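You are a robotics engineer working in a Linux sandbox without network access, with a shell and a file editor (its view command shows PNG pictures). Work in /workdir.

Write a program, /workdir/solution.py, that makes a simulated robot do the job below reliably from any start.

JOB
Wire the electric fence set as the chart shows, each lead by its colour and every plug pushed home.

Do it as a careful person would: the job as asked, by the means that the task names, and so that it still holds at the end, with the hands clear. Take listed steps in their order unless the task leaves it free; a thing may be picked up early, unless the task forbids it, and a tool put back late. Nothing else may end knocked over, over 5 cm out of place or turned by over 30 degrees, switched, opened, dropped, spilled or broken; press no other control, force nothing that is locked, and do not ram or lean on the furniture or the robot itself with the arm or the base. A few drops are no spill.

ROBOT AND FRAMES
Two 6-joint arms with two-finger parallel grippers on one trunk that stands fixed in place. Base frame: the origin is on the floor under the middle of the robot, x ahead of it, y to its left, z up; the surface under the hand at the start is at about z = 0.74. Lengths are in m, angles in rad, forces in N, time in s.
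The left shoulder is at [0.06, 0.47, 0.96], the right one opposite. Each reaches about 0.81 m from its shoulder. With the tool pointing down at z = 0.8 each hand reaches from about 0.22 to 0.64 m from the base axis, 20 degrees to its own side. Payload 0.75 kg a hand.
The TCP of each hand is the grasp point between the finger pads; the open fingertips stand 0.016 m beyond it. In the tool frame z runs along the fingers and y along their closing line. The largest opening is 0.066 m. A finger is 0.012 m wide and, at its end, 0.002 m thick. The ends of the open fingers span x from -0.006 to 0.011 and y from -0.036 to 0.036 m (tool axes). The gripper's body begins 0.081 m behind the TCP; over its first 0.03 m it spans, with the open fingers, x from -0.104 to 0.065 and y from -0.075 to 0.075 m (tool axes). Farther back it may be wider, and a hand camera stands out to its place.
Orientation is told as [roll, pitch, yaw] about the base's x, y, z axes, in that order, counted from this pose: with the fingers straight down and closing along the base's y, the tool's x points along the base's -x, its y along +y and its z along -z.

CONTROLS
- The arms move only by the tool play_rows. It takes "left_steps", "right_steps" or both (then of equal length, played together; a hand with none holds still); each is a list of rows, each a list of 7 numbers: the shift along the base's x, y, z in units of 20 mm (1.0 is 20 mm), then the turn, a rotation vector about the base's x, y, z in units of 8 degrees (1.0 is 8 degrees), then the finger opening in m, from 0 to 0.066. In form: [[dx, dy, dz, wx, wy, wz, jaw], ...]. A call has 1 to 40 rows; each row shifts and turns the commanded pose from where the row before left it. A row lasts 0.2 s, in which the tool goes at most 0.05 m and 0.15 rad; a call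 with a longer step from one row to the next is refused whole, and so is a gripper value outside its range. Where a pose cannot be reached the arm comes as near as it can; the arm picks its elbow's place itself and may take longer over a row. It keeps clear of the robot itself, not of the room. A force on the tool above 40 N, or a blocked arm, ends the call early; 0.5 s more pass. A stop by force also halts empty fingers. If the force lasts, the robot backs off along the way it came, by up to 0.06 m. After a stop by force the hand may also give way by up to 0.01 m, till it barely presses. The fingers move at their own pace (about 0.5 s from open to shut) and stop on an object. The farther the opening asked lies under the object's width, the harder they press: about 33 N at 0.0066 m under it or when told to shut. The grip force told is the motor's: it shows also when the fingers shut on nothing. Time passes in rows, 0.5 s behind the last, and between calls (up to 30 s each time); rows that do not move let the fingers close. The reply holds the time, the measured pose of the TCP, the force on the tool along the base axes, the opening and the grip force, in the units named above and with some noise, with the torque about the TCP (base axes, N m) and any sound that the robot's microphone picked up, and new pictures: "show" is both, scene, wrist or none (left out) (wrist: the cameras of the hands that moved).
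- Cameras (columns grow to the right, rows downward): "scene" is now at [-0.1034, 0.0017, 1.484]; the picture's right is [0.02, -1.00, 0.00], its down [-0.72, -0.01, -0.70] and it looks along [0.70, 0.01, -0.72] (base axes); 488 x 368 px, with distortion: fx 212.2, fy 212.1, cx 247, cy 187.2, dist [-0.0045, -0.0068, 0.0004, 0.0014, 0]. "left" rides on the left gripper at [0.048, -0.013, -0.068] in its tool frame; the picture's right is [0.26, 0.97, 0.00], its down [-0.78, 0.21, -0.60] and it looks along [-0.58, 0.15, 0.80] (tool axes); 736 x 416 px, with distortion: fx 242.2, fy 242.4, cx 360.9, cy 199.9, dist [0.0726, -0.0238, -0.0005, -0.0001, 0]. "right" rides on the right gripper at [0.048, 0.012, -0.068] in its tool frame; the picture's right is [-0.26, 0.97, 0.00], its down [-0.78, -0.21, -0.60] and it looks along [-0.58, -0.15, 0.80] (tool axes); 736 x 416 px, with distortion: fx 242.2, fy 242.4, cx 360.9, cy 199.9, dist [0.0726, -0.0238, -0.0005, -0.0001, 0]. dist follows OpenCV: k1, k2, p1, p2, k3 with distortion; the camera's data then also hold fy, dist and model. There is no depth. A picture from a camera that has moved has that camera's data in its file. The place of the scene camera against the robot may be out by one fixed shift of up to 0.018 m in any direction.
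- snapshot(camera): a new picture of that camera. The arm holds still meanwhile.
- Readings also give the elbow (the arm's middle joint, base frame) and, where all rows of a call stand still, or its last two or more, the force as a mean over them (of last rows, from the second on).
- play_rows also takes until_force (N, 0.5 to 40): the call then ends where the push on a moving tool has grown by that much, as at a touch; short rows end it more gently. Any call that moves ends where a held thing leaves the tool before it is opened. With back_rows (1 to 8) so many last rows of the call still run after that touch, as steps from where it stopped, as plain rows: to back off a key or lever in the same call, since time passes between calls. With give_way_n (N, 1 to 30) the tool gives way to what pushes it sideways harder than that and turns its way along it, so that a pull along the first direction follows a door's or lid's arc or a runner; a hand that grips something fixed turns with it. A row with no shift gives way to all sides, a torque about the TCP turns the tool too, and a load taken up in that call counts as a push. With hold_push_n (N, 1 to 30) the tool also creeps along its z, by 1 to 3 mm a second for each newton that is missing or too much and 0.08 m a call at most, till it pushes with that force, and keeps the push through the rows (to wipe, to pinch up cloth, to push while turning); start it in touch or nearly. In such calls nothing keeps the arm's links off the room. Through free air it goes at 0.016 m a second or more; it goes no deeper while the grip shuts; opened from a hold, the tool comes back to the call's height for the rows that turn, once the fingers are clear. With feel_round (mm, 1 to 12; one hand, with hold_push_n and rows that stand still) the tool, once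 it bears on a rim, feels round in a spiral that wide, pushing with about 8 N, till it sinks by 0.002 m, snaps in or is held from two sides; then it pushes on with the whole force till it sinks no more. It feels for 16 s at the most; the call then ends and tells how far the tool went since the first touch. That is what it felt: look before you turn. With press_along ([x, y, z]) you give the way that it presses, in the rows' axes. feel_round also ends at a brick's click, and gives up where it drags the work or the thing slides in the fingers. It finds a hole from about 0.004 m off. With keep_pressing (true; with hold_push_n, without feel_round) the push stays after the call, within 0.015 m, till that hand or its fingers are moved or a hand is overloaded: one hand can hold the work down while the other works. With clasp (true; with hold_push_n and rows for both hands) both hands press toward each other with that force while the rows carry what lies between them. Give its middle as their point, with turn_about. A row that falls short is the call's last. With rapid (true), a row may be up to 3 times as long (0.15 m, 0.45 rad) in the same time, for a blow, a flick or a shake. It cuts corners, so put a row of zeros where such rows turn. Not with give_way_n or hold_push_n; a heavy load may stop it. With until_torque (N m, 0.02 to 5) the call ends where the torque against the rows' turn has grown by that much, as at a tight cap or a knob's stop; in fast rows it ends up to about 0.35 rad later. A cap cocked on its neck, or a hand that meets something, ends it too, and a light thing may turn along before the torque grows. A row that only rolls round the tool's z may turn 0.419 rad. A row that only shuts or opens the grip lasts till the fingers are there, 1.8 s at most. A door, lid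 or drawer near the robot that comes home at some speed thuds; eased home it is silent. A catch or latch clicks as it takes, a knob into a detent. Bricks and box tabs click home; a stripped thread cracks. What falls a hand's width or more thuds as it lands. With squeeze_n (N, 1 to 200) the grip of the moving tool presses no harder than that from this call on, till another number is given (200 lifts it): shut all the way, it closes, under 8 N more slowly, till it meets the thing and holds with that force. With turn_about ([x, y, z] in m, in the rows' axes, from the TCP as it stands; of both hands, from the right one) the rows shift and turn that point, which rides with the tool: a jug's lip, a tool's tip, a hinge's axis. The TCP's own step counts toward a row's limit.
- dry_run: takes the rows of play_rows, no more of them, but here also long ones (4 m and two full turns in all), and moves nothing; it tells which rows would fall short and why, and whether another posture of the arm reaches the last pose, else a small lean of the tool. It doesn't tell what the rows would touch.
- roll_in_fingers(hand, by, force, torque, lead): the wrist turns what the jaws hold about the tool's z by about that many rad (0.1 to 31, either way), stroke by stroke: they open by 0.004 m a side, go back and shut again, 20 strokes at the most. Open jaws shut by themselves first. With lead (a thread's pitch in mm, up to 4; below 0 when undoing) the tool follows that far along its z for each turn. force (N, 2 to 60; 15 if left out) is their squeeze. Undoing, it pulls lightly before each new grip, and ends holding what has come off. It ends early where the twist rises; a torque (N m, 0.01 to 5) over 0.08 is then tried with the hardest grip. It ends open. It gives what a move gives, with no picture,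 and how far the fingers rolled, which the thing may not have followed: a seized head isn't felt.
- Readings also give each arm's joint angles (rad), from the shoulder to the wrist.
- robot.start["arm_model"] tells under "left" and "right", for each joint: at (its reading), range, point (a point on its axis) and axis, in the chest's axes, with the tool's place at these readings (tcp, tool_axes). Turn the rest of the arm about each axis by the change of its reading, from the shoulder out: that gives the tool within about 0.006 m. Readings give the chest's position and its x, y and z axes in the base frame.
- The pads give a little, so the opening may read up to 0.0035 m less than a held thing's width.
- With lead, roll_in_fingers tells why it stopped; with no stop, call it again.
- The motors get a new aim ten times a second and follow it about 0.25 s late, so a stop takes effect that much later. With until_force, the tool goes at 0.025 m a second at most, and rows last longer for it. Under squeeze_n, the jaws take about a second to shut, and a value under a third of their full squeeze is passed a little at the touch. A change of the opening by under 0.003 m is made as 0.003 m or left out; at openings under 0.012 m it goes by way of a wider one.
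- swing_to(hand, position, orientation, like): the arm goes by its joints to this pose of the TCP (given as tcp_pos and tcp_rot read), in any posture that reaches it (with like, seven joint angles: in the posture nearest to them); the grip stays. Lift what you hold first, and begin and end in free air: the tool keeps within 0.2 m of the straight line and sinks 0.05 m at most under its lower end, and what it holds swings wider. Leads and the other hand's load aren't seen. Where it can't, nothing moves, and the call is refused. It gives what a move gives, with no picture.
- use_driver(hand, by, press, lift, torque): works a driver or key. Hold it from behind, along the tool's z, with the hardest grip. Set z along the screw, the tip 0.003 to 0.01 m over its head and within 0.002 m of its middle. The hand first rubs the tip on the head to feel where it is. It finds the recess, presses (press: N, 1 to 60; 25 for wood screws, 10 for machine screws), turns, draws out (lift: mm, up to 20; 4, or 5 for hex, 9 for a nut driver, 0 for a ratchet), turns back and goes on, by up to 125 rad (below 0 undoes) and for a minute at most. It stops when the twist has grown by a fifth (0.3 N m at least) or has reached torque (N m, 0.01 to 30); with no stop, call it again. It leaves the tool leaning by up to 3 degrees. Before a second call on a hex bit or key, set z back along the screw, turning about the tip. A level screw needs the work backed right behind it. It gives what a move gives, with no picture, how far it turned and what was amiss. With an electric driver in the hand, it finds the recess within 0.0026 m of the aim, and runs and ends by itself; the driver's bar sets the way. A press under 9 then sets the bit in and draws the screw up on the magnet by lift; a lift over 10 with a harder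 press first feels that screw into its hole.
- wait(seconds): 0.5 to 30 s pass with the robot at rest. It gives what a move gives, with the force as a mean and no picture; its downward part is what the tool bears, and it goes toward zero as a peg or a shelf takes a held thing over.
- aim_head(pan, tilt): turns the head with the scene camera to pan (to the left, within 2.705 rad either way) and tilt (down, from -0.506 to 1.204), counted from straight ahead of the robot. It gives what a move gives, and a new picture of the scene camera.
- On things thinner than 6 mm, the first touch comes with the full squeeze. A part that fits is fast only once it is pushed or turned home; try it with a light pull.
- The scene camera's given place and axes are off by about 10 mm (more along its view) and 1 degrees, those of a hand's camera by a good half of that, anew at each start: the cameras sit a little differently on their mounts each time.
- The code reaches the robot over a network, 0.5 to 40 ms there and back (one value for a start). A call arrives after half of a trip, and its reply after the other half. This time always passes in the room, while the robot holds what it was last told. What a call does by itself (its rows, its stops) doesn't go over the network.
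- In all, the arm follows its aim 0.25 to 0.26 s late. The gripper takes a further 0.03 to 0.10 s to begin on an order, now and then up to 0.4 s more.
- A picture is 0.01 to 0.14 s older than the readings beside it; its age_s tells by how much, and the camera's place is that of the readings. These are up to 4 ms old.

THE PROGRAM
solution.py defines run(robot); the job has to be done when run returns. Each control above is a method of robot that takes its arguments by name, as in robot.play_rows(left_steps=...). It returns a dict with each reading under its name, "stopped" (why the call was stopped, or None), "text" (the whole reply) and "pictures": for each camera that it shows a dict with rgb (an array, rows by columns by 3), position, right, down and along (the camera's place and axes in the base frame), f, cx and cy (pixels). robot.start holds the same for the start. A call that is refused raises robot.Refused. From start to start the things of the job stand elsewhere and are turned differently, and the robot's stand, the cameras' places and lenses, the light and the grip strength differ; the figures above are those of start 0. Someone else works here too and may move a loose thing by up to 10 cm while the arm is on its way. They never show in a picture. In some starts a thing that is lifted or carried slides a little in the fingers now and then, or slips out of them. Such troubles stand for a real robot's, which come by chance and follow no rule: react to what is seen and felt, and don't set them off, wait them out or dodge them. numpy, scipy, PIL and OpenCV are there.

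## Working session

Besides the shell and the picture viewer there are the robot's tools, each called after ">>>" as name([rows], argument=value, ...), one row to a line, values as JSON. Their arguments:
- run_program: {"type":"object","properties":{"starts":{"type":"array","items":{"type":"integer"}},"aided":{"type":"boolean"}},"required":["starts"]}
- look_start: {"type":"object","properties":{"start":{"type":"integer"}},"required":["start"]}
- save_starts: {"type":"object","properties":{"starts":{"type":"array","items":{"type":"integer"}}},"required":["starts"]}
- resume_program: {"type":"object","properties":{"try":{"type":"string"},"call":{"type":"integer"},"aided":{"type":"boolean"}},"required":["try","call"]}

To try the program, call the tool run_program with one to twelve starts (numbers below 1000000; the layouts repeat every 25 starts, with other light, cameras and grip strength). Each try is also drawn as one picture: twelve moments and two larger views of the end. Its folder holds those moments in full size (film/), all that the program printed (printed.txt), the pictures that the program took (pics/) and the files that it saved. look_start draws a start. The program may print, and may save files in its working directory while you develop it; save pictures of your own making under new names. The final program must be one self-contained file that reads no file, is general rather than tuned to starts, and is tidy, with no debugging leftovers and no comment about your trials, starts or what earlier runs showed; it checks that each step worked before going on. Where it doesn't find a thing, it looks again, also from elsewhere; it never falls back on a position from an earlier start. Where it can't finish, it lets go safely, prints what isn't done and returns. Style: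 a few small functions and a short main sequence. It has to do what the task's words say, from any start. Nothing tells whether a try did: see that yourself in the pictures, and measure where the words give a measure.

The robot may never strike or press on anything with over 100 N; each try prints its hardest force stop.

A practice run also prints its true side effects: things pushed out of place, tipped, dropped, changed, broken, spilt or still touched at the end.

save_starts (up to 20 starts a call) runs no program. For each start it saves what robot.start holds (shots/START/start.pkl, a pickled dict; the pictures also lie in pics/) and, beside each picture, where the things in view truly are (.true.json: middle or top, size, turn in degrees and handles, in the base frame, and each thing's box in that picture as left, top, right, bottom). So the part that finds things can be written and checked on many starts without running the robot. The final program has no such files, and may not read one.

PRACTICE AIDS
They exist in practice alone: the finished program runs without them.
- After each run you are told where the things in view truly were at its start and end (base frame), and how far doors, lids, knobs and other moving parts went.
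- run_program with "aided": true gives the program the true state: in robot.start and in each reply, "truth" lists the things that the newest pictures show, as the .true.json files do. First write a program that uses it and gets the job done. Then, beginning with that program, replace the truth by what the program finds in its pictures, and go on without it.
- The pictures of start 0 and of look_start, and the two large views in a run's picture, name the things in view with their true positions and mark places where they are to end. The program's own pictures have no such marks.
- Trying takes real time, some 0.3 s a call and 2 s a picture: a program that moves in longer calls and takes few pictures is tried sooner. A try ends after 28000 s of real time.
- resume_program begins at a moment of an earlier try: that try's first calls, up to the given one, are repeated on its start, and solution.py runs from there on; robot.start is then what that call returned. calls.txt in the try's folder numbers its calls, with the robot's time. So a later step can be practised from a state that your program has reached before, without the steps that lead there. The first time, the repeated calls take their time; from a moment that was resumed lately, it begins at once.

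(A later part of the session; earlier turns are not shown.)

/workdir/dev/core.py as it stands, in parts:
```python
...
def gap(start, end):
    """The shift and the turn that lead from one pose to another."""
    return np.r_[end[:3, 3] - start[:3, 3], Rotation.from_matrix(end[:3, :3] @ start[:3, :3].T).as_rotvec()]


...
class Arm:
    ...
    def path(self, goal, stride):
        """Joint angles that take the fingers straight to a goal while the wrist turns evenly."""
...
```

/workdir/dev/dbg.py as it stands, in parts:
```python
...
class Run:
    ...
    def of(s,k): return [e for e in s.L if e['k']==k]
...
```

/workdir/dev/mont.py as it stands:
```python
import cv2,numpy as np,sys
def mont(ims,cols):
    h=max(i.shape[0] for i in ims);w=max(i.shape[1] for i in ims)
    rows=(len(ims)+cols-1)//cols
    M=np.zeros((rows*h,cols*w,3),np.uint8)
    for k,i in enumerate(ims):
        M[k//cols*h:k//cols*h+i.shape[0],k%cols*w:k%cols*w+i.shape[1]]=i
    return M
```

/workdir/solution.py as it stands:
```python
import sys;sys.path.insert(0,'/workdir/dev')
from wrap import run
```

```bash
cd /workdir; cat runs/021_start1/log.txt | cut -c1-220; echo; cat runs/021_start2/log.txt | cut -c1-220
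```

```text
21|45 survey right [543.4 11.0 -1.1] mount [-6.9 -5.2 -1.8]
41|94 survey left [546.0 9.3 -5.1] mount [-4.7 0.8 -2.2]
45|106 yellow (-59 202 -5) (-65 108 -5)
53|119   grasp l (-59 202 -4) t30 w12.0 dz0.1
82|156    battery CHARGE [-4.6 -0.9 12.7] 30 r0 touch 2:0.7 2:0.5 [-1.5 -1.9]
90|168    OK bore [0.9 0.0] 4:2.1 6:3.7 | 6:7.2 8:9.6 0:9.7 [-0.0 0.6] F24
99|181 yellow (-110 129 -39)
107|194   grasp l (-111 128 -39) t25 w12.0 dz0.5
138|234    panel OUT [-6.9 -1.2 12.8] 27 r0 touch 2:2.5 2:2.5 [-0.4 -1.5]
145|244    OK bore [1.1 1.1] 4:3.5 | 6:5.3 8:8.2 0:7.7 [1.1 -1.0] F28
152|254 black (-135 171 35) (-183 242 31)
160|269   grasp l (-137 169 36) t30 w12.0 dz0.4
191|308    battery LOAD [-8.0 -0.7 12.3] 31 r0 touch 2:0.4 2:0.2 [-2.5 -0.4]
203|324    OK bore [-0.0 0.9] 4:2.8 6:3.7 | 6:4.9 8:5.9 10:6.9 12:10.0 0:9.9 [0.4 -0.1] F34
208|332 black (-172 283 73)
216|346   grasp l (-172 280 75) t30 w12.0 dz-0.6
252|393    energizer POWER [-8.2 -0.7 12.1] 30 r-15 touch 2:0.8 2:-0.6 [-1.3 -2.4]
262|408    OK bore [-0.1 1.9] 4:3.2 6:4.9 | 6:6.3 8:9.2 0:9.0 [0.3 -0.2] F24
271|426 red (-130 -154 12) (-173 -69 14)
279|438   grasp r (-172 -68 14) t30 w12.0 dz1.4
312|480    energizer FENCE [-4.2 0.4 13.8] 30 r15 touch 2:2.4 2:2.5 [-0.3 -0.9]
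324|498    OK bore [-0.2 0.5] 4:1.3 6:2.6 7:3.8 | 6:7.0 8:7.5 10:7.1 12:10.2 14:13.8 0:14.1 [-0.4 1.1] F35
329|505 red (-132 -159 -43)
337|518   grasp r (-132 -159 -43) t30 w12.0 dz0.9
370|559    arrester IN [-6.4 0.2 13.8] 30 r0 touch 2:1.7 2:1.9 [-0.6 -3.0]
379|572    OK bore [-0.3 0.1] 4:2.0 6:5.2 | 6:8.2 8:10.3 10:14.2 0:14.2 [0.3 0.9] F26
384|579 blue (-75 -109 -5) (-65 -15 -5)
392|591   grasp r (-74 -109 -5) t30 w12.0 dz1.5
421|628    arrester OUT [-5.3 0.1 13.4] 30 r0 touch 2:1.5 2:1.8 [1.0 -2.0]
433|646    OK bore [-0.5 1.0] 4:1.1 6:1.7 7:3.7 | 6:7.3 8:10.6 10:14.1 0:14.0 [0.1 -0.1] F26
438|655 blue (-110 -87 49)
446|672   grasp r (-109 -83 49) t30 w12.0 dz1.1
479|715    tester FENCE [-4.8 0.7 14.0] 31 r0 touch 2:3.8 2:4.0 [-2.0 -2.0]
487|725    stuck bore [-0.5 1.1] 4:3.9 | 6:5.7 8:5.7 0:5.6 [0.1 0.3] F28
490|729   grasp AGAIN w12.0 dz-0.3
495|734    OK  6:9.0 8:10.2 10:11.7 12:15.2 0:15.3 [0.8 0.7] F25
504|753 green (-96 -299 6) (-51 71 -7)
512|764   grasp l (-50 71 -7) t30 w12.0 dz0.1
548|811    energizer GROUND [-4.2 -0.6 12.1] 29 r-30 touch 2:-0.2 2:-0.2 [-2.7 -1.4]
554|821    MISS [0 0] 4:-0.2 6:0.4 [0.7 -0.8]
563|835    OK bore [0.2 1.6] 4:3.1 6:9.9 | 6:13.2 0:13.6 [0.9 0.3] F21
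570|849 green (-96 -299 6)
578|864   grasp r (-95 -299 7) t30 w12.0 dz1.0
green lead: a cord holds the hand back
596|893 green (-108 -339 -1)
604|908   grasp r (-107 -338 -0) t30 w12.0 dz1.3
643|962    tester GROUND [-7.7 0.2 14.4] 30 r0 touch 2:2.4 2:2.7 [0.4 -1.2]
654|978    OK bore [0.1 1.0] 4:1.7 6:4.0 | 6:7.1 8:9.0 10:10.7 12:14.8 0:14.3 [-0.3 -0.4] F29
671|1014 real 1698 s

21|41 survey right [538.4 -90.2 -0.5] mount [0.5 4.7 1.1]
42|89 survey left [547.3 -99.7 -17.3] mount [4.3 1.6 -5.3]
44|99 yellow (-116 223 14) (-94 131 13)
52|110   grasp l (-115 223 14) t30 w11.8 dz-0.3
81|147    battery CHARGE [-3.9 -0.3 13.4] 30 r0 touch 2:0.6 2:0.4 [-1.0 -1.5]
92|162    OK bore [-0.6 -1.8] 4:2.8 6:3.5 | 6:5.1 8:8.3 0:9.3 [0.6 1.4] F27
97|169 yellow (-111 133 -39)
105|182   grasp l (-111 134 -40) t30 w12.0 dz0.2
137|223    panel OUT [-4.1 -0.4 13.8] 30 r0 touch 2:0.1 2:-0.2 [-1.6 -1.2]
145|235    OK bore [0.3 -0.6] 4:2.9 6:4.2 | 6:6.5 8:9.1 0:9.0 [0.8 0.4] F20
150|241 black (-79 305 13) (-99 396 13)
158|254   grasp l (-80 303 12) t30 w11.8 dz0.0
193|298    battery LOAD [-6.8 -0.1 12.4] 30 r-15 touch 2:0.6 2:0.7 [-0.5 -1.3]
203|314    OK bore [-1.1 -0.5] 4:1.8 6:2.8 7:3.7 | 6:5.2 8:5.5 10:9.5 0:9.2 [1.9 -0.4] F30
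212|328 black (-148 313 66)
220|342   grasp l (-148 308 69) t30 w12.0 dz-1.4
259|395    energizer POWER [-7.9 -0.1 12.2] 30 r-30 touch 2:0.3 2:0.9 [-2.0 0.1]
268|408    OK bore [-1.1 0.4] 4:1.3 6:3.7 | 6:4.7 8:8.1 0:8.3 [2.6 -0.0] F28
275|425 red (-136 -175 -6) (-127 -82 -5)
283|439   grasp r (-135 -175 -6) t30 w11.8 dz0.4
317|484    arrester IN [-6.1 0.4 13.2] 30 r0 touch 2:1.2 2:0.9 [1.5 -0.7]
328|500    OK bore [-1.2 0.9] 4:1.4 6:3.2 7:5.9 | 6:8.1 8:10.0 10:10.2 12:12.3 0:12.9 [-0.3 -0.2] F27
333|507 red (-115 -63 38)
341|519   grasp r (-115 -63 38) t25 w11.8 dz-0.1
370|555    energizer FENCE [-6.6 0.4 13.1] 26 r0 touch 2:0.5 2:0.4 [0.2 -1.2]
380|571    OK bore [-0.5 1.0] 4:0.9 6:2.9 7:5.6 | 6:8.5 8:10.5 10:13.9 0:13.7 [0.6 -0.6] F31
387|580 blue (-62 -106 9) (-91 -12 15)
395|593   grasp r (-60 -107 9) t30 w11.8 dz1.3
429|638    arrester OUT [-4.5 0.7 13.1] 31 r0 touch 2:1.3 2:1.1 [0.3 -1.5]
440|653    OK bore [-0.9 1.9] 4:3.1 6:5.3 | 6:6.8 8:7.9 10:8.2 12:10.6 14:14.2 0:14.3 [1.0 0.2] F33
445|662 blue (-140 -84 62)
455|683   grasp r (-140 -83 62) t30 w11.8 dz4.5
493|735    tester FENCE [-4.1 0.2 15.4] 31 r15 touch 2:-0.2 2:-0.4 [1.0 -1.5]
501|746    OK bore [-0.1 2.5] 4:4.5 | 6:7.6 8:10.2 10:13.3 0:12.8 [-0.4 -0.8] F25
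516|779 green (-90 -281 0) (-94 89 2)
524|791   grasp r (-95 89 0) t30 w11.8 dz-0.0
552|826    energizer GROUND [-6.9 0.4 13.1] 30 r0 touch 2:1.0 2:1.2 [-1.3 -2.2]
562|838    OK bore [-0.9 0.2] 4:3.6 | 6:8.0 8:12.0 10:14.2 0:13.7 [1.2 -0.1] F27
567|849 green (-90 -282 0)
575|865   grasp r (-89 -282 0) t30 w11.8 dz0.9
615|920    tester GROUND [-4.3 0.6 13.9] 31 r15 touch 2:1.8 2:2.0 [-1.8 -1.2]
626|936    OK bore [-0.6 1.5] 4:0.0 6:1.2 7:3.9 | 6:6.0 8:8.4 10:11.7 12:13.8 0:13.5 [-0.2 -0.8] F29
643|975 real 1439 s
```

View /workdir/runs/021_start2/film.png

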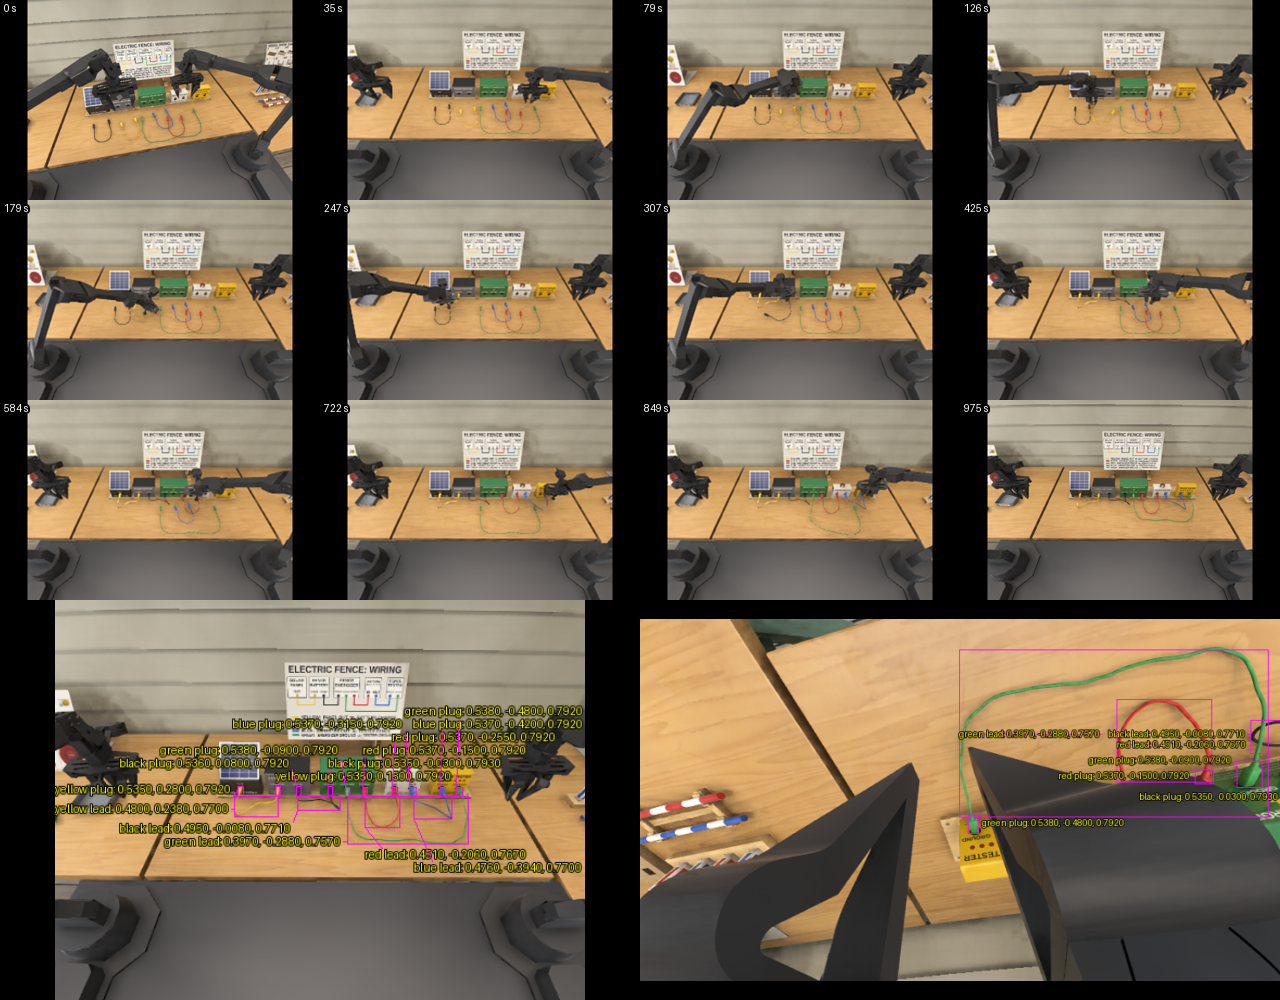

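```bash
cd /workdir; cp -r dev/src dev/src_021; cp solution.py dev/solution_wrap.py; cp dev/core.py solution.py
```

```text
(no output)
```

>>> run_program(starts=[4,5])

```text
start 4: the program ran to its end; ended at 1332 s after 828 calls; force stops 0; side effects: none; picture: runs/022_start4/film.png
truly, at the start (base frame, m): yellow lead middle [0.337, 0.134, 0.744]; yellow plug middle [0.433, 0.167, 0.746], turned -98.0 degrees; yellow plug middle [0.42, 0.074, 0.746], turned -99.0 degrees; black lead middle [0.391, 0.27, 0.743]; black plug middle [0.467, 0.338, 0.746], turned -76.0 degrees; black plug middle [0.49, 0.247, 0.746], turned -76.0 degrees; red lead middle [0.298, -0.083, 0.746]; red plug middle [0.407, -0.082, 0.746], turned -114.0 degrees; red plug middle [0.352, -0.172, 0.747], turned -120.0 degrees; blue lead middle [0.406, 0.014, 0.742]; blue plug middle [0.498, 0.067, 0.746], turned -89.0 degrees; blue plug middle [0.499, -0.027, 0.746], turned -89.0 degrees; green lead middle [0.334, -0.052, 0.742]; green plug middle [0.491, 0.124, 0.746], turned -93.0 degrees; green plug middle [0.471, -0.245, 0.746], turned -93.0 degrees
truly, at the end (base frame, m): yellow lead middle [0.507, 0.391, 0.767]; yellow plug middle [0.535, 0.3, 0.792], turned -92.0 degrees; yellow plug middle [0.536, 0.43, 0.792], turned -90.0 degrees; black lead middle [0.462, 0.149, 0.777]; black plug middle [0.535, 0.12, 0.793], turned -90.0 degrees; black plug middle [0.534, 0.229, 0.792], turned -88.0 degrees; red lead middle [0.449, -0.048, 0.773]; red plug middle [0.538, 0.0, 0.792], turned -90.0 degrees; red plug middle [0.538, -0.105, 0.792], turned -90.0 degrees; blue lead middle [0.454, -0.234, 0.769]; blue plug middle [0.538, -0.27, 0.792], turned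 -90.0 degrees; blue plug middle [0.538, -0.165, 0.792], turned -89.0 degrees; green lead middle [0.414, -0.09, 0.758]; green plug middle [0.537, 0.06, 0.792], turned -90.0 degrees; green plug middle [0.538, -0.33, 0.792], turned -90.0 degrees; tall standard middle [0.525, -0.771, 0.826], turned -90.0 degrees
green lead: the plug is not where it was
green lead: a cord holds the hand back
green lead: the fingers did not close on the plug

start 5: the program ran to its end; ended at 1108 s after 731 calls; force stops 0; side effects: none; picture: runs/022_start5/film.png
truly, at the start (base frame, m): yellow lead middle [0.337, 0.164, 0.744]; yellow plug middle [0.437, 0.176, 0.746], turned -110.0 degrees; yellow plug middle [0.406, 0.087, 0.746], turned -111.0 degrees; black lead middle [0.287, 0.22, 0.743]; black plug middle [0.379, 0.263, 0.746], turned -92.0 degrees; black plug middle [0.375, 0.169, 0.746], turned -92.0 degrees; red lead middle [0.381, -0.042, 0.744]; red plug middle [0.484, -0.067, 0.746], turned -129.0 degrees; red plug middle [0.424, -0.129, 0.746], turned -121.0 degrees; blue lead middle [0.387, -0.047, 0.743]; blue plug middle [0.47, 0.013, 0.746], turned -85.0 degrees; blue plug middle [0.488, -0.089, 0.746], turned -86.0 degrees; green lead middle [0.285, -0.15, 0.742]; green plug middle [0.424, 0.042, 0.746], turned -87.0 degrees; green plug middle [0.44, -0.328, 0.746], turned -87.0 degrees
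truly, at the end (base frame, m): yellow lead middle [0.506, 0.339, 0.768]; yellow plug middle [0.535, 0.25, 0.792], turned -92.0 degrees; yellow plug middle [0.535, 0.38, 0.793], turned -89.0 degrees; black lead middle [0.499, 0.095, 0.768]; black plug middle [0.535, 0.07, 0.793], turned -90.0 degrees; black plug middle [0.536, 0.18, 0.792], turned -88.0 degrees; red lead middle [0.448, -0.092, 0.794]; red plug middle [0.538, -0.05, 0.792], turned -91.0 degrees; red plug middle [0.538, -0.155, 0.792], turned -91.0 degrees; blue lead middle [0.456, -0.278, 0.774]; blue plug middle [0.537, -0.32, 0.792], turned -90.0 degrees; blue plug middle [0.537, -0.215, 0.792], turned -89.0 degrees; green lead middle [0.396, -0.191, 0.757]; green plug middle [0.538, -0.38, 0.792], turned -90.0 degrees; tall standard middle [0.525, -0.821, 0.826], turned -90.0 degrees
blue lead: the plug is not where it was
```

```bash
cd /workdir; ls runs/022_start5/pics | tail -12; python3 - <<'E'
import cv2,glob,numpy as np
fs=sorted(glob.glob('/workdir/runs/022_start5/pics/*.png'))[-5:]
ims=[cv2.imread(f)[::-1,::-1] for f in fs]
ims=[cv2.resize(i,None,fx=.7,fy=.7,interpolation=cv2.INTER_AREA) for i in ims];ims.append(np.zeros_like(ims[0]))
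cv2.imwrite('/tmp/m.png',np.vstack([np.hstack(ims[:3]),np.hstack(ims[3:])]))
E
```

```text
743_right.json
743_right.png
776_right.json
776_right.png
778_right.json
778_right.png
780_right.json
780_right.png
784_left.json
784_left.png
786_left.json
786_left.png
```

View /tmp/m.png

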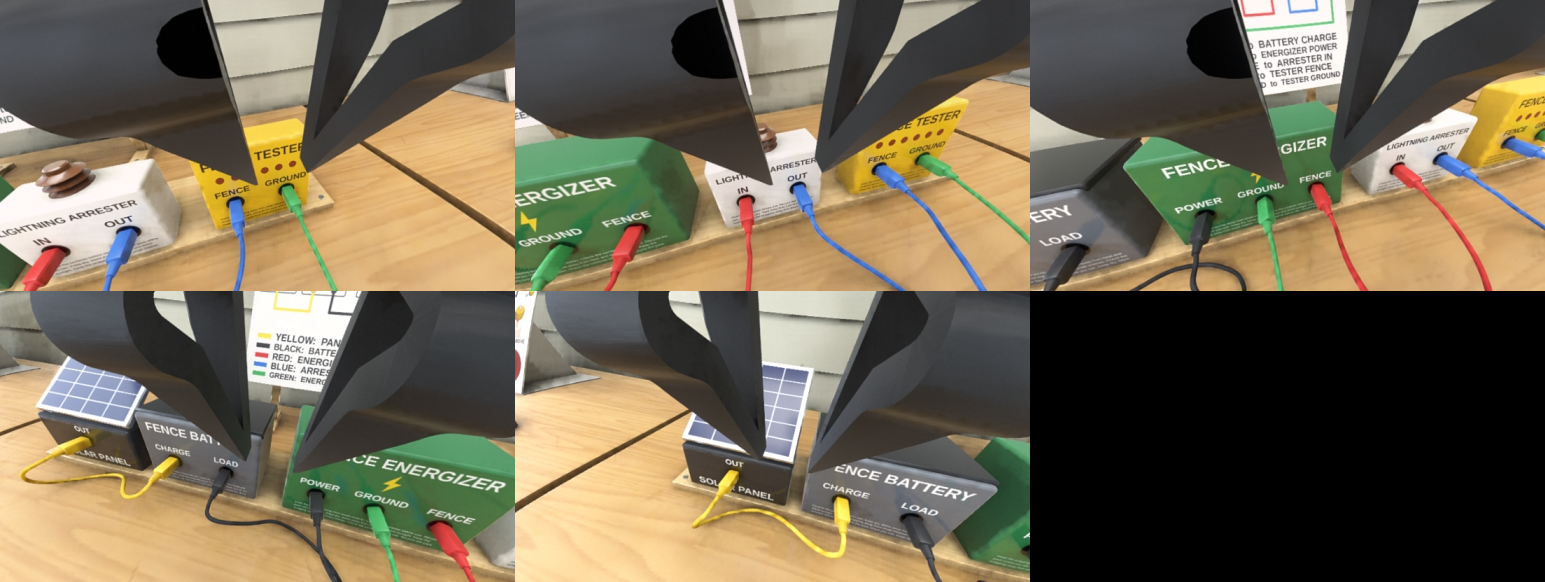

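```bash
cd /workdir; cp dev/solution_wrap.py solution.py
```

```text
(no output)
```

>>> run_program(starts=[6,8,9,10,11,12])

```text
start 6: the program ran to its end; ended at 1090 s after 717 calls; force stops 0; side effects: none; picture: runs/023_start6/film.png
truly, at the start (base frame, m): yellow lead middle [0.28, 0.122, 0.743]; yellow plug middle [0.355, 0.19, 0.746], turned -75.0 degrees; yellow plug middle [0.379, 0.099, 0.746], turned -75.0 degrees; black lead middle [0.335, 0.378, 0.743]; black plug middle [0.433, 0.405, 0.746], turned -103.0 degrees; black plug middle [0.413, 0.313, 0.746], turned -103.0 degrees; red lead middle [0.278, -0.063, 0.743]; red plug middle [0.377, -0.078, 0.747], turned -128.0 degrees; red plug middle [0.327, -0.159, 0.746], turned -128.0 degrees; blue lead middle [0.349, -0.098, 0.743]; blue plug middle [0.436, -0.042, 0.746], turned -84.0 degrees; blue plug middle [0.445, -0.136, 0.746], turned -84.0 degrees; green lead middle [0.275, -0.126, 0.742]; green plug middle [0.423, 0.059, 0.746], turned -87.0 degrees; green plug middle [0.425, -0.311, 0.746], turned -90.0 degrees
truly, at the end (base frame, m): yellow lead middle [0.425, 0.337, 0.771]; yellow plug middle [0.486, 0.25, 0.792], turned -91.0 degrees; yellow plug middle [0.485, 0.38, 0.793], turned -90.0 degrees; black lead middle [0.428, 0.098, 0.769]; black plug middle [0.485, 0.07, 0.792], turned -92.0 degrees; black plug middle [0.485, 0.179, 0.792], turned -88.0 degrees; red lead middle [0.4, -0.108, 0.769]; red plug middle [0.488, -0.05, 0.792], turned -90.0 degrees; red plug middle [0.488, -0.155, 0.792], turned -90.0 degrees; blue lead middle [0.409, -0.274, 0.795]; blue plug middle [0.488, -0.32, 0.792], turned -90.0 degrees; blue plug middle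 [0.488, -0.215, 0.792], turned -89.0 degrees; green lead middle [0.347, -0.191, 0.757]; green plug middle [0.488, -0.38, 0.792], turned -90.0 degrees; tall standard middle [0.475, -0.821, 0.826], turned -90.0 degrees
wired 10

start 8: the program ran to its end; ended at 1085 s after 689 calls; force stops 0; side effects: none; picture: runs/023_start8/film.png
truly, at the start (base frame, m): yellow lead middle [0.305, 0.049, 0.743]; yellow plug middle [0.403, 0.079, 0.746], turned -100.0 degrees; yellow plug middle [0.386, -0.013, 0.746], turned -99.0 degrees; black lead middle [0.316, 0.206, 0.743]; black plug middle [0.41, 0.243, 0.746], turned -96.0 degrees; black plug middle [0.401, 0.15, 0.746], turned -96.0 degrees; red lead middle [0.368, -0.167, 0.744]; red plug middle [0.46, -0.118, 0.746], turned -89.0 degrees; red plug middle [0.462, -0.212, 0.746], turned -89.0 degrees; blue lead middle [0.389, -0.119, 0.743]; blue plug middle [0.476, -0.061, 0.746], turned -83.0 degrees; blue plug middle [0.487, -0.155, 0.746], turned -83.0 degrees; green lead middle [0.292, -0.142, 0.743]; green plug middle [0.439, 0.043, 0.746], turned -90.0 degrees; green plug middle [0.44, -0.327, 0.746], turned -89.0 degrees
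truly, at the end (base frame, m): yellow lead middle [0.473, 0.275, 0.775]; yellow plug middle [0.536, 0.2, 0.792], turned -91.0 degrees; yellow plug middle [0.535, 0.33, 0.793], turned -88.0 degrees; black lead middle [0.47, 0.061, 0.769]; black plug middle [0.535, 0.02, 0.792], turned -90.0 degrees; black plug middle [0.536, 0.13, 0.792], turned -89.0 degrees; red lead middle [0.451, -0.152, 0.766]; red plug middle [0.538, -0.1, 0.792], turned -90.0 degrees; red plug middle [0.538, -0.205, 0.792], turned -90.0 degrees; blue lead middle [0.464, -0.33, 0.773]; blue plug middle [0.538, -0.37, 0.792], turned -90.0 degrees; blue plug middle [0.538, -0.265, 0.792], turned -89.0 degrees; green lead middle [0.439, -0.156, 0.755]; green plug middle [0.518, 0.14, 0.748], turned -73.0 degrees; green plug middle [0.537, -0.43, 0.792], turned -90.0 degrees
wired 9

start 9: the program ran to its end; ended at 1215 s after 791 calls; force stops 0; side effects: none; picture: runs/023_start9/film.png
truly, at the start (base frame, m): yellow lead middle [0.277, 0.134, 0.743]; yellow plug middle [0.351, 0.204, 0.746], turned -74.0 degrees; yellow plug middle [0.377, 0.113, 0.746], turned -74.0 degrees; black lead middle [0.249, 0.2, 0.744]; black plug middle [0.336, 0.252, 0.746], turned -87.0 degrees; black plug middle [0.342, 0.158, 0.746], turned -87.0 degrees; red lead middle [0.259, -0.179, 0.743]; red plug middle [0.348, -0.125, 0.746], turned -86.0 degrees; red plug middle [0.355, -0.219, 0.746], turned -86.0 degrees; blue lead middle [0.328, -0.016, 0.743]; blue plug middle [0.428, 0.015, 0.746], turned -100.0 degrees; blue plug middle [0.411, -0.078, 0.746], turned -100.0 degrees; green lead middle [0.264, -0.096, 0.742]; green plug middle [0.435, 0.068, 0.746], turned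 -98.0 degrees; green plug middle [0.386, -0.299, 0.746], turned -98.0 degrees
truly, at the end (base frame, m): yellow lead middle [0.42, 0.334, 0.772]; yellow plug middle [0.485, 0.25, 0.792], turned -91.0 degrees; yellow plug middle [0.485, 0.38, 0.793], turned -90.0 degrees; black lead middle [0.424, 0.095, 0.767]; black plug middle [0.485, 0.069, 0.792], turned -87.0 degrees; black plug middle [0.485, 0.18, 0.792], turned -88.0 degrees; red lead middle [0.395, -0.103, 0.795]; red plug middle [0.488, -0.05, 0.792], turned -89.0 degrees; red plug middle [0.488, -0.155, 0.792], turned -91.0 degrees; blue lead middle [0.419, -0.29, 0.77]; blue plug middle [0.488, -0.32, 0.792], turned -90.0 degrees; blue plug middle [0.487, -0.215, 0.792], turned -89.0 degrees; green lead middle [0.347, -0.191, 0.757]; green plug middle [0.488, 0.01, 0.792], turned -90.0 degrees; green plug middle [0.488, -0.38, 0.792], turned -90.0 degrees; tall standard middle [0.475, -0.821, 0.826], turned -90.0 degrees
wired 10

start 10: the program ran to its end; ended at 1419 s after 926 calls; force stops 1, the hardest at 40 N; side effects: none; picture: runs/023_start10/film.png
truly, at the start (base frame, m): yellow lead middle [0.327, 0.123, 0.743]; yellow plug middle [0.411, 0.179, 0.746], turned -84.0 degrees; yellow plug middle [0.421, 0.086, 0.746], turned -84.0 degrees; black lead middle [0.362, 0.322, 0.743]; black plug middle [0.452, 0.37, 0.746], turned -90.0 degrees; black plug middle [0.452, 0.275, 0.746], turned -90.0 degrees; red lead middle [0.296, -0.209, 0.744]; red plug middle [0.35, -0.124, 0.747], turned -60.0 degrees; red plug middle [0.4, -0.197, 0.746], turned -58.0 degrees; blue lead middle [0.334, -0.15, 0.743]; blue plug middle [0.389, -0.063, 0.746], turned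 -60.0 degrees; blue plug middle [0.439, -0.143, 0.746], turned -60.0 degrees; green lead middle [0.239, -0.166, 0.742]; green plug middle [0.38, 0.024, 0.746], turned -88.0 degrees; green plug middle [0.393, -0.346, 0.746], turned -88.0 degrees
truly, at the end (base frame, m): yellow lead middle [0.419, 0.293, 0.785]; yellow plug middle [0.484, 0.201, 0.792], turned -93.0 degrees; yellow plug middle [0.485, 0.33, 0.792], turned -89.0 degrees; black lead middle [0.414, 0.059, 0.771]; black plug middle [0.485, 0.02, 0.793], turned -90.0 degrees; black plug middle [0.486, 0.13, 0.792], turned -89.0 degrees; red lead middle [0.409, -0.182, 0.787]; red plug middle [0.488, -0.1, 0.792], turned -89.0 degrees; red plug middle [0.487, -0.205, 0.792], turned -90.0 degrees; blue lead middle [0.421, -0.298, 0.778]; blue plug middle [0.487, -0.37, 0.792], turned -28.0 degrees; blue plug middle [0.488, -0.265, 0.792], turned -90.0 degrees; green lead middle [0.347, -0.238, 0.757]; green plug middle [0.488, -0.04, 0.792], turned -90.0 degrees; green plug middle [0.488, -0.43, 0.792], turned -90.0 degrees
wired 10

start 11: the program ran to its end; ended at 1003 s after 665 calls; force stops 0; side effects: none; picture: runs/023_start11/film.png
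truly, at the start (base frame, m): yellow lead middle [0.33, 0.185, 0.743]; yellow plug middle [0.431, 0.199, 0.746], turned -109.0 degrees; yellow plug middle [0.4, 0.111, 0.746], turned -109.0 degrees; black lead middle [0.309, 0.284, 0.743]; black plug middle [0.359, 0.373, 0.746], turned -57.0 degrees; black plug middle [0.41, 0.295, 0.746], turned -57.0 degrees; red lead middle [0.326, -0.141, 0.744]; red plug middle [0.389, -0.06, 0.747], turned -64.0 degrees; red plug middle [0.432, -0.146, 0.746], turned -69.0 degrees; blue lead middle [0.341, -0.053, 0.743]; blue plug middle [0.437, -0.011, 0.746], turned -94.0 degrees; blue plug middle [0.43, -0.105, 0.746], turned -92.0 degrees; green lead middle [0.303, -0.143, 0.742]; green plug middle [0.453, 0.041, 0.746], turned -91.0 degrees; green plug middle [0.449, -0.329, 0.746], turned -91.0 degrees
truly, at the end (base frame, m): yellow lead middle [0.421, 0.335, 0.772]; yellow plug middle [0.486, 0.25, 0.792], turned -91.0 degrees; yellow plug middle [0.485, 0.38, 0.793], turned -89.0 degrees; black lead middle [0.446, 0.095, 0.767]; black plug middle [0.485, 0.07, 0.792], turned -91.0 degrees; black plug middle [0.485, 0.18, 0.792], turned -88.0 degrees; red lead middle [0.398, -0.098, 0.797]; red plug middle [0.488, -0.05, 0.792], turned -90.0 degrees; red plug middle [0.488, -0.155, 0.792], turned -91.0 degrees; blue lead middle [0.413, -0.265, 0.776]; blue plug middle [0.487, -0.32, 0.792], turned -90.0 degrees; blue plug middle [0.487, -0.215, 0.792], turned -89.0 degrees; green lead middle [0.346, -0.191, 0.757]; green plug middle [0.487, 0.01, 0.792], turned -90.0 degrees; green plug middle [0.488, -0.38, 0.792], turned -90.0 degrees; tall standard middle [0.475, -0.821, 0.826], turned -90.0 degrees
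wired 10

start 12: the program ran to its end; ended at 1210 s after 753 calls; force stops 0; side effects: none; picture: runs/023_start12/film.png
truly, at the start (base frame, m): yellow lead middle [0.333, 0.146, 0.743]; yellow plug middle [0.437, 0.137, 0.746], turned -126.0 degrees; yellow plug middle [0.382, 0.06, 0.746], turned -126.0 degrees; black lead middle [0.269, 0.279, 0.743]; black plug middle [0.371, 0.287, 0.746], turned -113.0 degrees; black plug middle [0.335, 0.2, 0.746], turned -113.0 degrees; red lead middle [0.307, -0.29, 0.743]; red plug middle [0.389, -0.227, 0.746], turned -79.0 degrees; red plug middle [0.407, -0.319, 0.746], turned -79.0 degrees; blue lead middle [0.29, -0.092, 0.743]; blue plug middle [0.363, -0.018, 0.746], turned -72.0 degrees; blue plug middle [0.392, -0.107, 0.746], turned -71.0 degrees; green lead middle [0.277, -0.162, 0.742]; green plug middle [0.448, 0.003, 0.746], turned -97.0 degrees; green plug middle [0.402, -0.364, 0.746], turned -97.0 degrees
truly, at the end (base frame, m): yellow lead middle [0.417, 0.282, 0.773]; yellow plug middle [0.485, 0.2, 0.792], turned -91.0 degrees; yellow plug middle [0.485, 0.33, 0.793], turned -91.0 degrees; black lead middle [0.434, 0.046, 0.771]; black plug middle [0.485, 0.02, 0.792], turned -92.0 degrees; black plug middle [0.486, 0.129, 0.792], turned -88.0 degrees; red lead middle [0.404, -0.143, 0.774]; red plug middle [0.488, -0.205, 0.792], turned -91.0 degrees; red plug middle [0.488, -0.1, 0.792], turned -90.0 degrees; blue lead middle [0.447, -0.348, 0.768]; blue plug middle [0.488, -0.37, 0.792], turned -90.0 degrees; blue plug middle [0.488, -0.265, 0.792], turned -90.0 degrees; green lead middle [0.397, -0.185, 0.757]; green plug middle [0.488, -0.04, 0.792],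 turned 90.0 degrees; green plug middle [0.487, -0.43, 0.792], turned -90.0 degrees
wired 10
```

```bash
cd /workdir; cat > dev/brief.sh <<'E'
#!/bin/sh
# only the unusual lines of the logs
for d in "$@"; do echo "== $d"; grep -E -B1 "lead:|stuck|MISS|UNSOUND|DETOUR|FINISH|RING|\*|Not done|Error|w1[3-9]" /workdir/runs/$d/log.txt | grep -v '^--' | cut -c1-${W:-150}; done
E
tail -22 runs/023_start8/log.txt | cut -c1-200; sh dev/brief.sh 023_start6 023_start9 023_start10 023_start11 023_start12
```

```text
655|1019 green (-32 178 18)
green lead: the plug lies out of reach
657|1023 green (-31 177 19)
green lead: the plug lies out of reach
659|1026 green (-32 178 18)
green lead: the plug lies out of reach
661|1028 green (-32 177 18)
green lead: the plug lies out of reach
663|1031 green (-33 178 18)
green lead: the plug lies out of reach
665|1035 green (-32 177 19)
green lead: the plug lies out of reach
667|1038 green (-32 177 18)
green lead: the plug lies out of reach
669|1039 green (-31 177 18)
green lead: the plug lies out of reach
671|1042 green (-32 178 18)
green lead: the plug lies out of reach
673|1046 green (-32 177 19)
green lead: the plug lies out of reach
Not done: the green lead is not in energizer GROUND.
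689|1085 real 2046 s
== 023_start6
227|370 black (-113 609 179)
black lead: the plug is not where it was
235|395 black (-45 612 3) (-81 612 178)
black lead: the plug is not where it was
521|797    tester FENCE [-4.7 0.6 14.4] 32 r0 touch 2:1.4 2:1.5 [0.9 -0.9]
526|806    MISS [0 0] 4:-0.5 6:0.1 [-4.3 0.5]
531|815    MISS [0 -3] 4:-0.1 6:0.2 [-6.6 -2.7]
545|834    stuck bore [0.3 4.6] 4:-0.4 6:1.0 7:4.0 | 6:5.5 8:5.8 10:6.3 12:5.9 14:8.0 0:8.8 [-1.4 0.8] F35
548|837   grasp AGAIN w12.0 dz1.3
556|845    stuck  6:11.4 8:11.8 10:12.7 12:12.5 14:13.9 16:14.6 18:16.9 0:17.3 [-0.7 0.9] F35
680|1026    tester GROUND [-6.0 0.6 13.8] 31 r0 touch 2:1.9 2:1.8 [-0.8 0.9]
694|1047    stuck bore [0.3 1.0] 4:0.3 6:0.9 7:1.9 8:4.5 | 6:6.7 8:7.5 10:8.8 12:10.4 14:12.8 0:13.2 [-0.5 1.1] F31
== 023_start9
316|483    energizer FENCE [-6.6 0.1 13.3] 30 r0 touch 2:0.4 2:0.5 [-1.9 -2.7]
330|501    stuck bore [-0.9 0.7] 4:1.4 6:5.1 | 6:7.8 8:8.9 10:9.1 12:9.7 14:10.4 0:10.1 [0.6 -0.7] F37
469|696   grasp r (-141 -84 63) t25 w11.9 dz-0.2
blue lead: a cord holds the hand back
487|728   grasp r (-132 -86 59) t25 w11.9 dz2.0
blue lead: a cord holds the hand back
497|745 blue (-117 -91 44)
blue lead: the plug is not where it was
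511|771 blue (-124 -90 57)
511|771   DETOUR r grip [-18 0 13] [  0. -15.   0.] to (-100 -234 0)
blue lead: something is in the way of the fingers
538|820   grasp r (-122 -90 56) t25 w11.9 dz2.2
blue lead: a cord holds the hand back
588|891    tester FENCE [-7.3 -0.1 14.9] 26 r0 touch 2:-0.2 2:-0.6 [-0.9 -1.4]
599|906    stuck bore [0.0 3.2] 4:1.8 6:5.7 | 6:7.4 8:7.6 10:7.9 12:8.7 14:10.6 0:10.3 [0.3 -0.0] F33
614|931 green (-116 -308 -8) (-67 58 -8)
green lead: something is in the way of the fingers
632|968 green (-116 -308 -8) (-66 58 -5)
green lead: something is in the way of the fingers
== 023_start10
223|364   grasp l (-94 370 76) t30 w11.9 dz2.2
black lead: a cord holds the hand back
394|610    energizer FENCE [-4.8 0.3 14.5] 26 r0 touch 2:0.4 2:0.2 [0.7 -0.8]
408|629    *  assed its limit at 40 N 
409|630    stuck bore [1.3 1.4] 4:0.3 6:2.2 7:4.3 | 6:6.6 8:8.6 10:9.8 12:10.6 14:9.5 0:9.5 [-0.6 -0.1] F39
461|698    arrester OUT [-4.2 0.3 14.0] 30 r0 touch 2:-0.1 2:0.3 [0.7 -1.8]
477|721    stuck bore [1.2 1.1] 4:1.4 6:1.4 7:3.3 8:6.0 | 6:7.7 8:7.9 10:8.8 12:8.6 14:9.8 0:9.9 [-0.6 -0.3] F35
491|739 blue (-93 -57 55)
blue lead: the plug is not where it was
497|755 blue (-93 -57 53)
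blue lead: the plug is not where it was
513|784   grasp r (-87 -50 43) t30 w11.9 dz1.4
530|806    UNSOUND tester FENCE [11.1 0.5 15.1] 30
548|832   grasp AGAIN w11.9 dz-1.1
565|854    UNSOUND tester FENCE [-14.4 1.0 3.2] 30
582|879   grasp AGAIN w11.9 dz-0.9
598|900    UNSOUND tester FENCE [-7.0 0.8 7.5] 7
blue lead: the plug would not go in
618|932 blue (-108 -56 -54)
618|932   DETOUR r grip [-18 0 13] [  0. -15.   0.] to (-100 -220 -0)
blue lead: the plug is not where it was
624|942 blue (-106 -56 -62)
blue lead: the plug is not where it was
634|965 blue (-107 -56 -63)
blue lead: the plug is not where it was
654|1010   grasp r (-104 -59 -53) t30 w11.9 dz-0.2
676|1042    UNSOUND tester FENCE [-5.1 1.2 9.3] 50
743|1138    tester FENCE [-9.4 1.5 8.7] 32 r0 touch 2:4.5 2:8.8 2:8.5 [-1.5 -3.6]
750|1149    MISS [0 0] 4:-0.2 6:0.6 [-6.0 -1.5]
761|1164    stuck bore [0.3 -0.1] 4:-0.3 6:4.0 | 6:4.8 8:6.5 0:6.8 [-0.3 0.1] F19
820|1249    energizer GROUND [-3.5 0.3 14.6] 30 r15 touch 2:1.1 2:1.2 [2.5 0.2]
834|1270    stuck bore [-0.2 2.1] 4:0.4 6:0.9 7:2.3 8:5.8 | 6:5.9 8:6.2 10:6.0 12:7.0 14:10.0 0:9.2 [-0.2 -0.6] F36
== 023_start11
418|630    arrester OUT [-5.1 0.4 13.4] 30 r0 touch 2:1.2 2:0.7 [0.2 -1.2]
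429|645    stuck bore [-0.9 0.4] 4:2.7 6:4.8 | 6:8.2 8:9.3 10:10.4 12:10.7 14:12.2 0:11.9 [0.2 0.5] F32
484|723    tester FENCE [-7.4 0.6 12.9] 31 r0 touch 2:1.1 2:1.4 [-0.0 -2.1]
496|739    stuck bore [-0.3 1.6] 4:1.8 6:5.1 | 6:6.4 8:6.8 10:6.7 12:7.7 14:8.6 0:8.9 [0.2 1.0] F32
627|938    tester GROUND [-6.4 0.5 14.1] 30 r0 touch 2:2.0 2:1.7 [1.1 -2.4]
640|957    stuck bore [-0.6 -0.2] 4:0.7 6:1.7 7:2.4 8:4.1 | 6:6.3 8:8.9 10:9.2 12:10.2 14:10.7 0:10.6 [-0.8 -0.4] F34
== 023_start12
511|789    tester FENCE [-5.3 0.3 14.3] 31 r0 touch 2:0.6 2:0.4 [-0.4 -1.1]
523|807    stuck bore [-0.8 1.5] 4:0.9 6:1.8 7:5.0 | 6:6.1 8:6.5 10:8.2 12:8.1 14:9.6 0:9.2 [-0.7 -0.7] F30
538|832 green (-100 -323 -8) (-49 40 -14)
green lead: something is in the way of the fingers
553|864 green (-100 -324 -7) (-44 40 -13)
green lead: something is in the way of the fingers
618|977    tester GROUND [-3.7 0.4 13.4] 31 r15 touch 2:1.8 2:1.4 [-0.9 -1.6]
623|986    MISS [-0 0] 4:0.5 6:0.7 [-4.3 1.5]
635|1004    stuck bore [-0.5 -1.9] 4:1.5 6:2.6 7:3.7 | 6:6.9 8:8.1 10:10.4 12:10.2 14:11.9 0:12.3 [0.1 0.3] F28
647|1029 green (-36 41 1)
647|1029   DETOUR l grip [-18 0 13] [  0. -30.   0.] to (-100 8 -0)
720|1146    energizer GROUND [-4.1 0.3 12.4] 28 r15 touch 2:2.2 2:2.9 [-0.6 1.0]
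728|1158    MISS [0 0] 4:-0.1 6:0.2 [-0.2 -2.3]
```

```bash
cd /workdir; grep -n "green" runs/023_start8/log.txt | head -12 | cut -c1-200; sed -n '/green (/,$p' runs/023_start8/log.txt | head -16 | cut -c1-160; cd dev; cat > /tmp/a.py <<'E'
import sys;sys.path.insert(0,'/workdir/dev')
from dbg import *
R=Run('23_start8');ims=[]
for e in R.of('find'):
    if e['colour']=='green' and e['plugs']:
        B=e['board'];print(e['view'],[ (gap(np.eye(4),np.linalg.inv(B)@p)[[0,1,5]]*[1e3,1e3,57.3]).round().tolist() for p in e['plugs']]) if e['view']<640 else 0
E
python3 /tmp/a.py
```

```text
39:535|821 green (-148 -166 -63) (-41 342 -56)
44:615|947 green (-30 175 26)
45:green lead: the plug lies out of reach
46:617|952 green (-32 178 18)
47:green lead: the plug lies out of reach
48:619|955 green (-32 178 19)
49:green lead: the plug lies out of reach
50:621|959 green (-32 177 19)
51:green lead: the plug lies out of reach
52:623|962 green (-32 178 17)
53:green lead: the plug lies out of reach
54:625|963 green (-32 177 18)
535|821 green (-148 -166 -63) (-41 342 -56)
545|842   grasp r (-147 -165 -62) t30 w12.0 dz-1.0
586|899    tester GROUND [-6.4 0.1 14.2] 30 r15 touch 2:2.0 2:2.0 [0.0 -1.3]
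593|910    MISS [0 0] 4:-0.8 6:-0.4 [-3.5 0.1]
606|929    OK bore [0.8 -1.0] 4:1.4 6:2.8 7:4.7 | 6:6.6 8:8.1 10:9.5 12:10.1 14:12.9 0:13.5 [0.0 0.2] F28
615|947 green (-30 175 26)
green lead: the plug lies out of reach
617|952 green (-32 178 18)
green lead: the plug lies out of reach
619|955 green (-32 178 19)
green lead: the plug lies out of reach
621|959 green (-32 177 19)
green lead: the plug lies out of reach
623|962 green (-32 178 17)
green lead: the plug lies out of reach
625|963 green (-32 177 18)
5 [[-112.0, -286.0, 1.0]]
7 [[-112.0, -286.0, 1.0]]
9 [[-112.0, -286.0, -0.0]]
11 [[-112.0, -285.0, -0.0]]
21 [[-113.0, 86.0, -5.0]]
25 [[-111.0, 81.0, -2.0]]
31 [[-110.0, 84.0, 0.0]]
39 [[-113.0, 83.0, -1.0]]
519 [[-148.0, -166.0, -63.0]]
523 [[-146.0, -164.0, -60.0]]
527 [[-146.0, -165.0, -61.0]]
531 [[-146.0, -164.0, -60.0]]
535 [[-41.0, 342.0, -56.0]]
540 [[-147.0, -165.0, -62.0]]
615 [[-30.0, 175.0, 26.0]]
617 [[-32.0, 178.0, 18.0]]
619 [[-32.0, 178.0, 19.0]]
621 [[-32.0, 177.0, 19.0]]
623 [[-32.0, 178.0, 17.0]]
625 [[-32.0, 177.0, 18.0]]
627 [[-32.0, 178.0, 18.0]]
629 [[-32.0, 177.0, 18.0]]
631 [[-32.0, 177.0, 18.0]]
633 [[-32.0, 178.0, 18.0]]
635 [[-31.0, 177.0, 19.0]]
```

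```bash
cd /workdir; head -16 runs/023_start8/log.txt | cut -c1-120; cd dev; python3 - <<'E'
from dbg import *
R=Run('23_start8');print(sorted(R.V)[18:45])
E
python3 dbg.py 23_start8 43 47 66 97 101 122 150 535 625
```

```text
21|43 survey right [552.2 -44.7 -3.3] mount [-2.8 1.9 4.3]
41|92 survey left [545.6 -37.1 8.5] mount [-1.7 0.2 0.4]
43|106 yellow (-164 28 -9) (-147 121 -8)
51|119   grasp l (-147 121 -10) t30 w12.0 dz1.4
80|156    battery CHARGE [-4.4 0.1 13.5] 30 r0 touch 2:-0.3 2:-0.2 [-1.9 -0.4]
91|172    OK bore [0.1 -0.8] 4:1.4 6:3.1 7:3.6 | 6:4.7 8:5.0 10:9.5 0:8.9 [-0.3 -0.5] F28
96|181 yellow (-175 68 -82)
105|200   grasp l (-175 67 -82) t30 w12.0 dz-0.7
138|242    panel OUT [-4.0 -0.0 12.9] 29 r0 touch 2:0.7 2:0.5 [0.1 -1.4]
151|263    OK bore [-0.5 1.2] 4:0.7 6:1.5 7:2.5 8:3.8 | 6:4.7 8:5.8 10:6.2 12:8.8 14:10.1 0:9.0 [-0.4 -0.7] F38
158|273 black (-139 284 -5) (-149 191 -6)
166|286   grasp l (-150 192 -6) t30 w12.0 dz0.4
197|326    battery LOAD [-6.4 -0.0 13.8] 30 r0 touch 2:0.7 2:0.3 [-1.7 -1.6]
205|338    OK bore [-0.4 -1.6] 4:2.4 6:3.5 | 6:6.9 8:10.2 0:9.4 [0.1 -0.7] F22
210|346 black (-128 298 55)
218|360   grasp l (-129 298 56) t30 w12.0 dz0.4
[43, 46, 63, 65, 70, 73, 96, 99, 121, 123, 128, 131, 156, 158, 161, 180, 182, 187, 190, 210, 213, 234, 237, 244, 247, 276, 279]
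```

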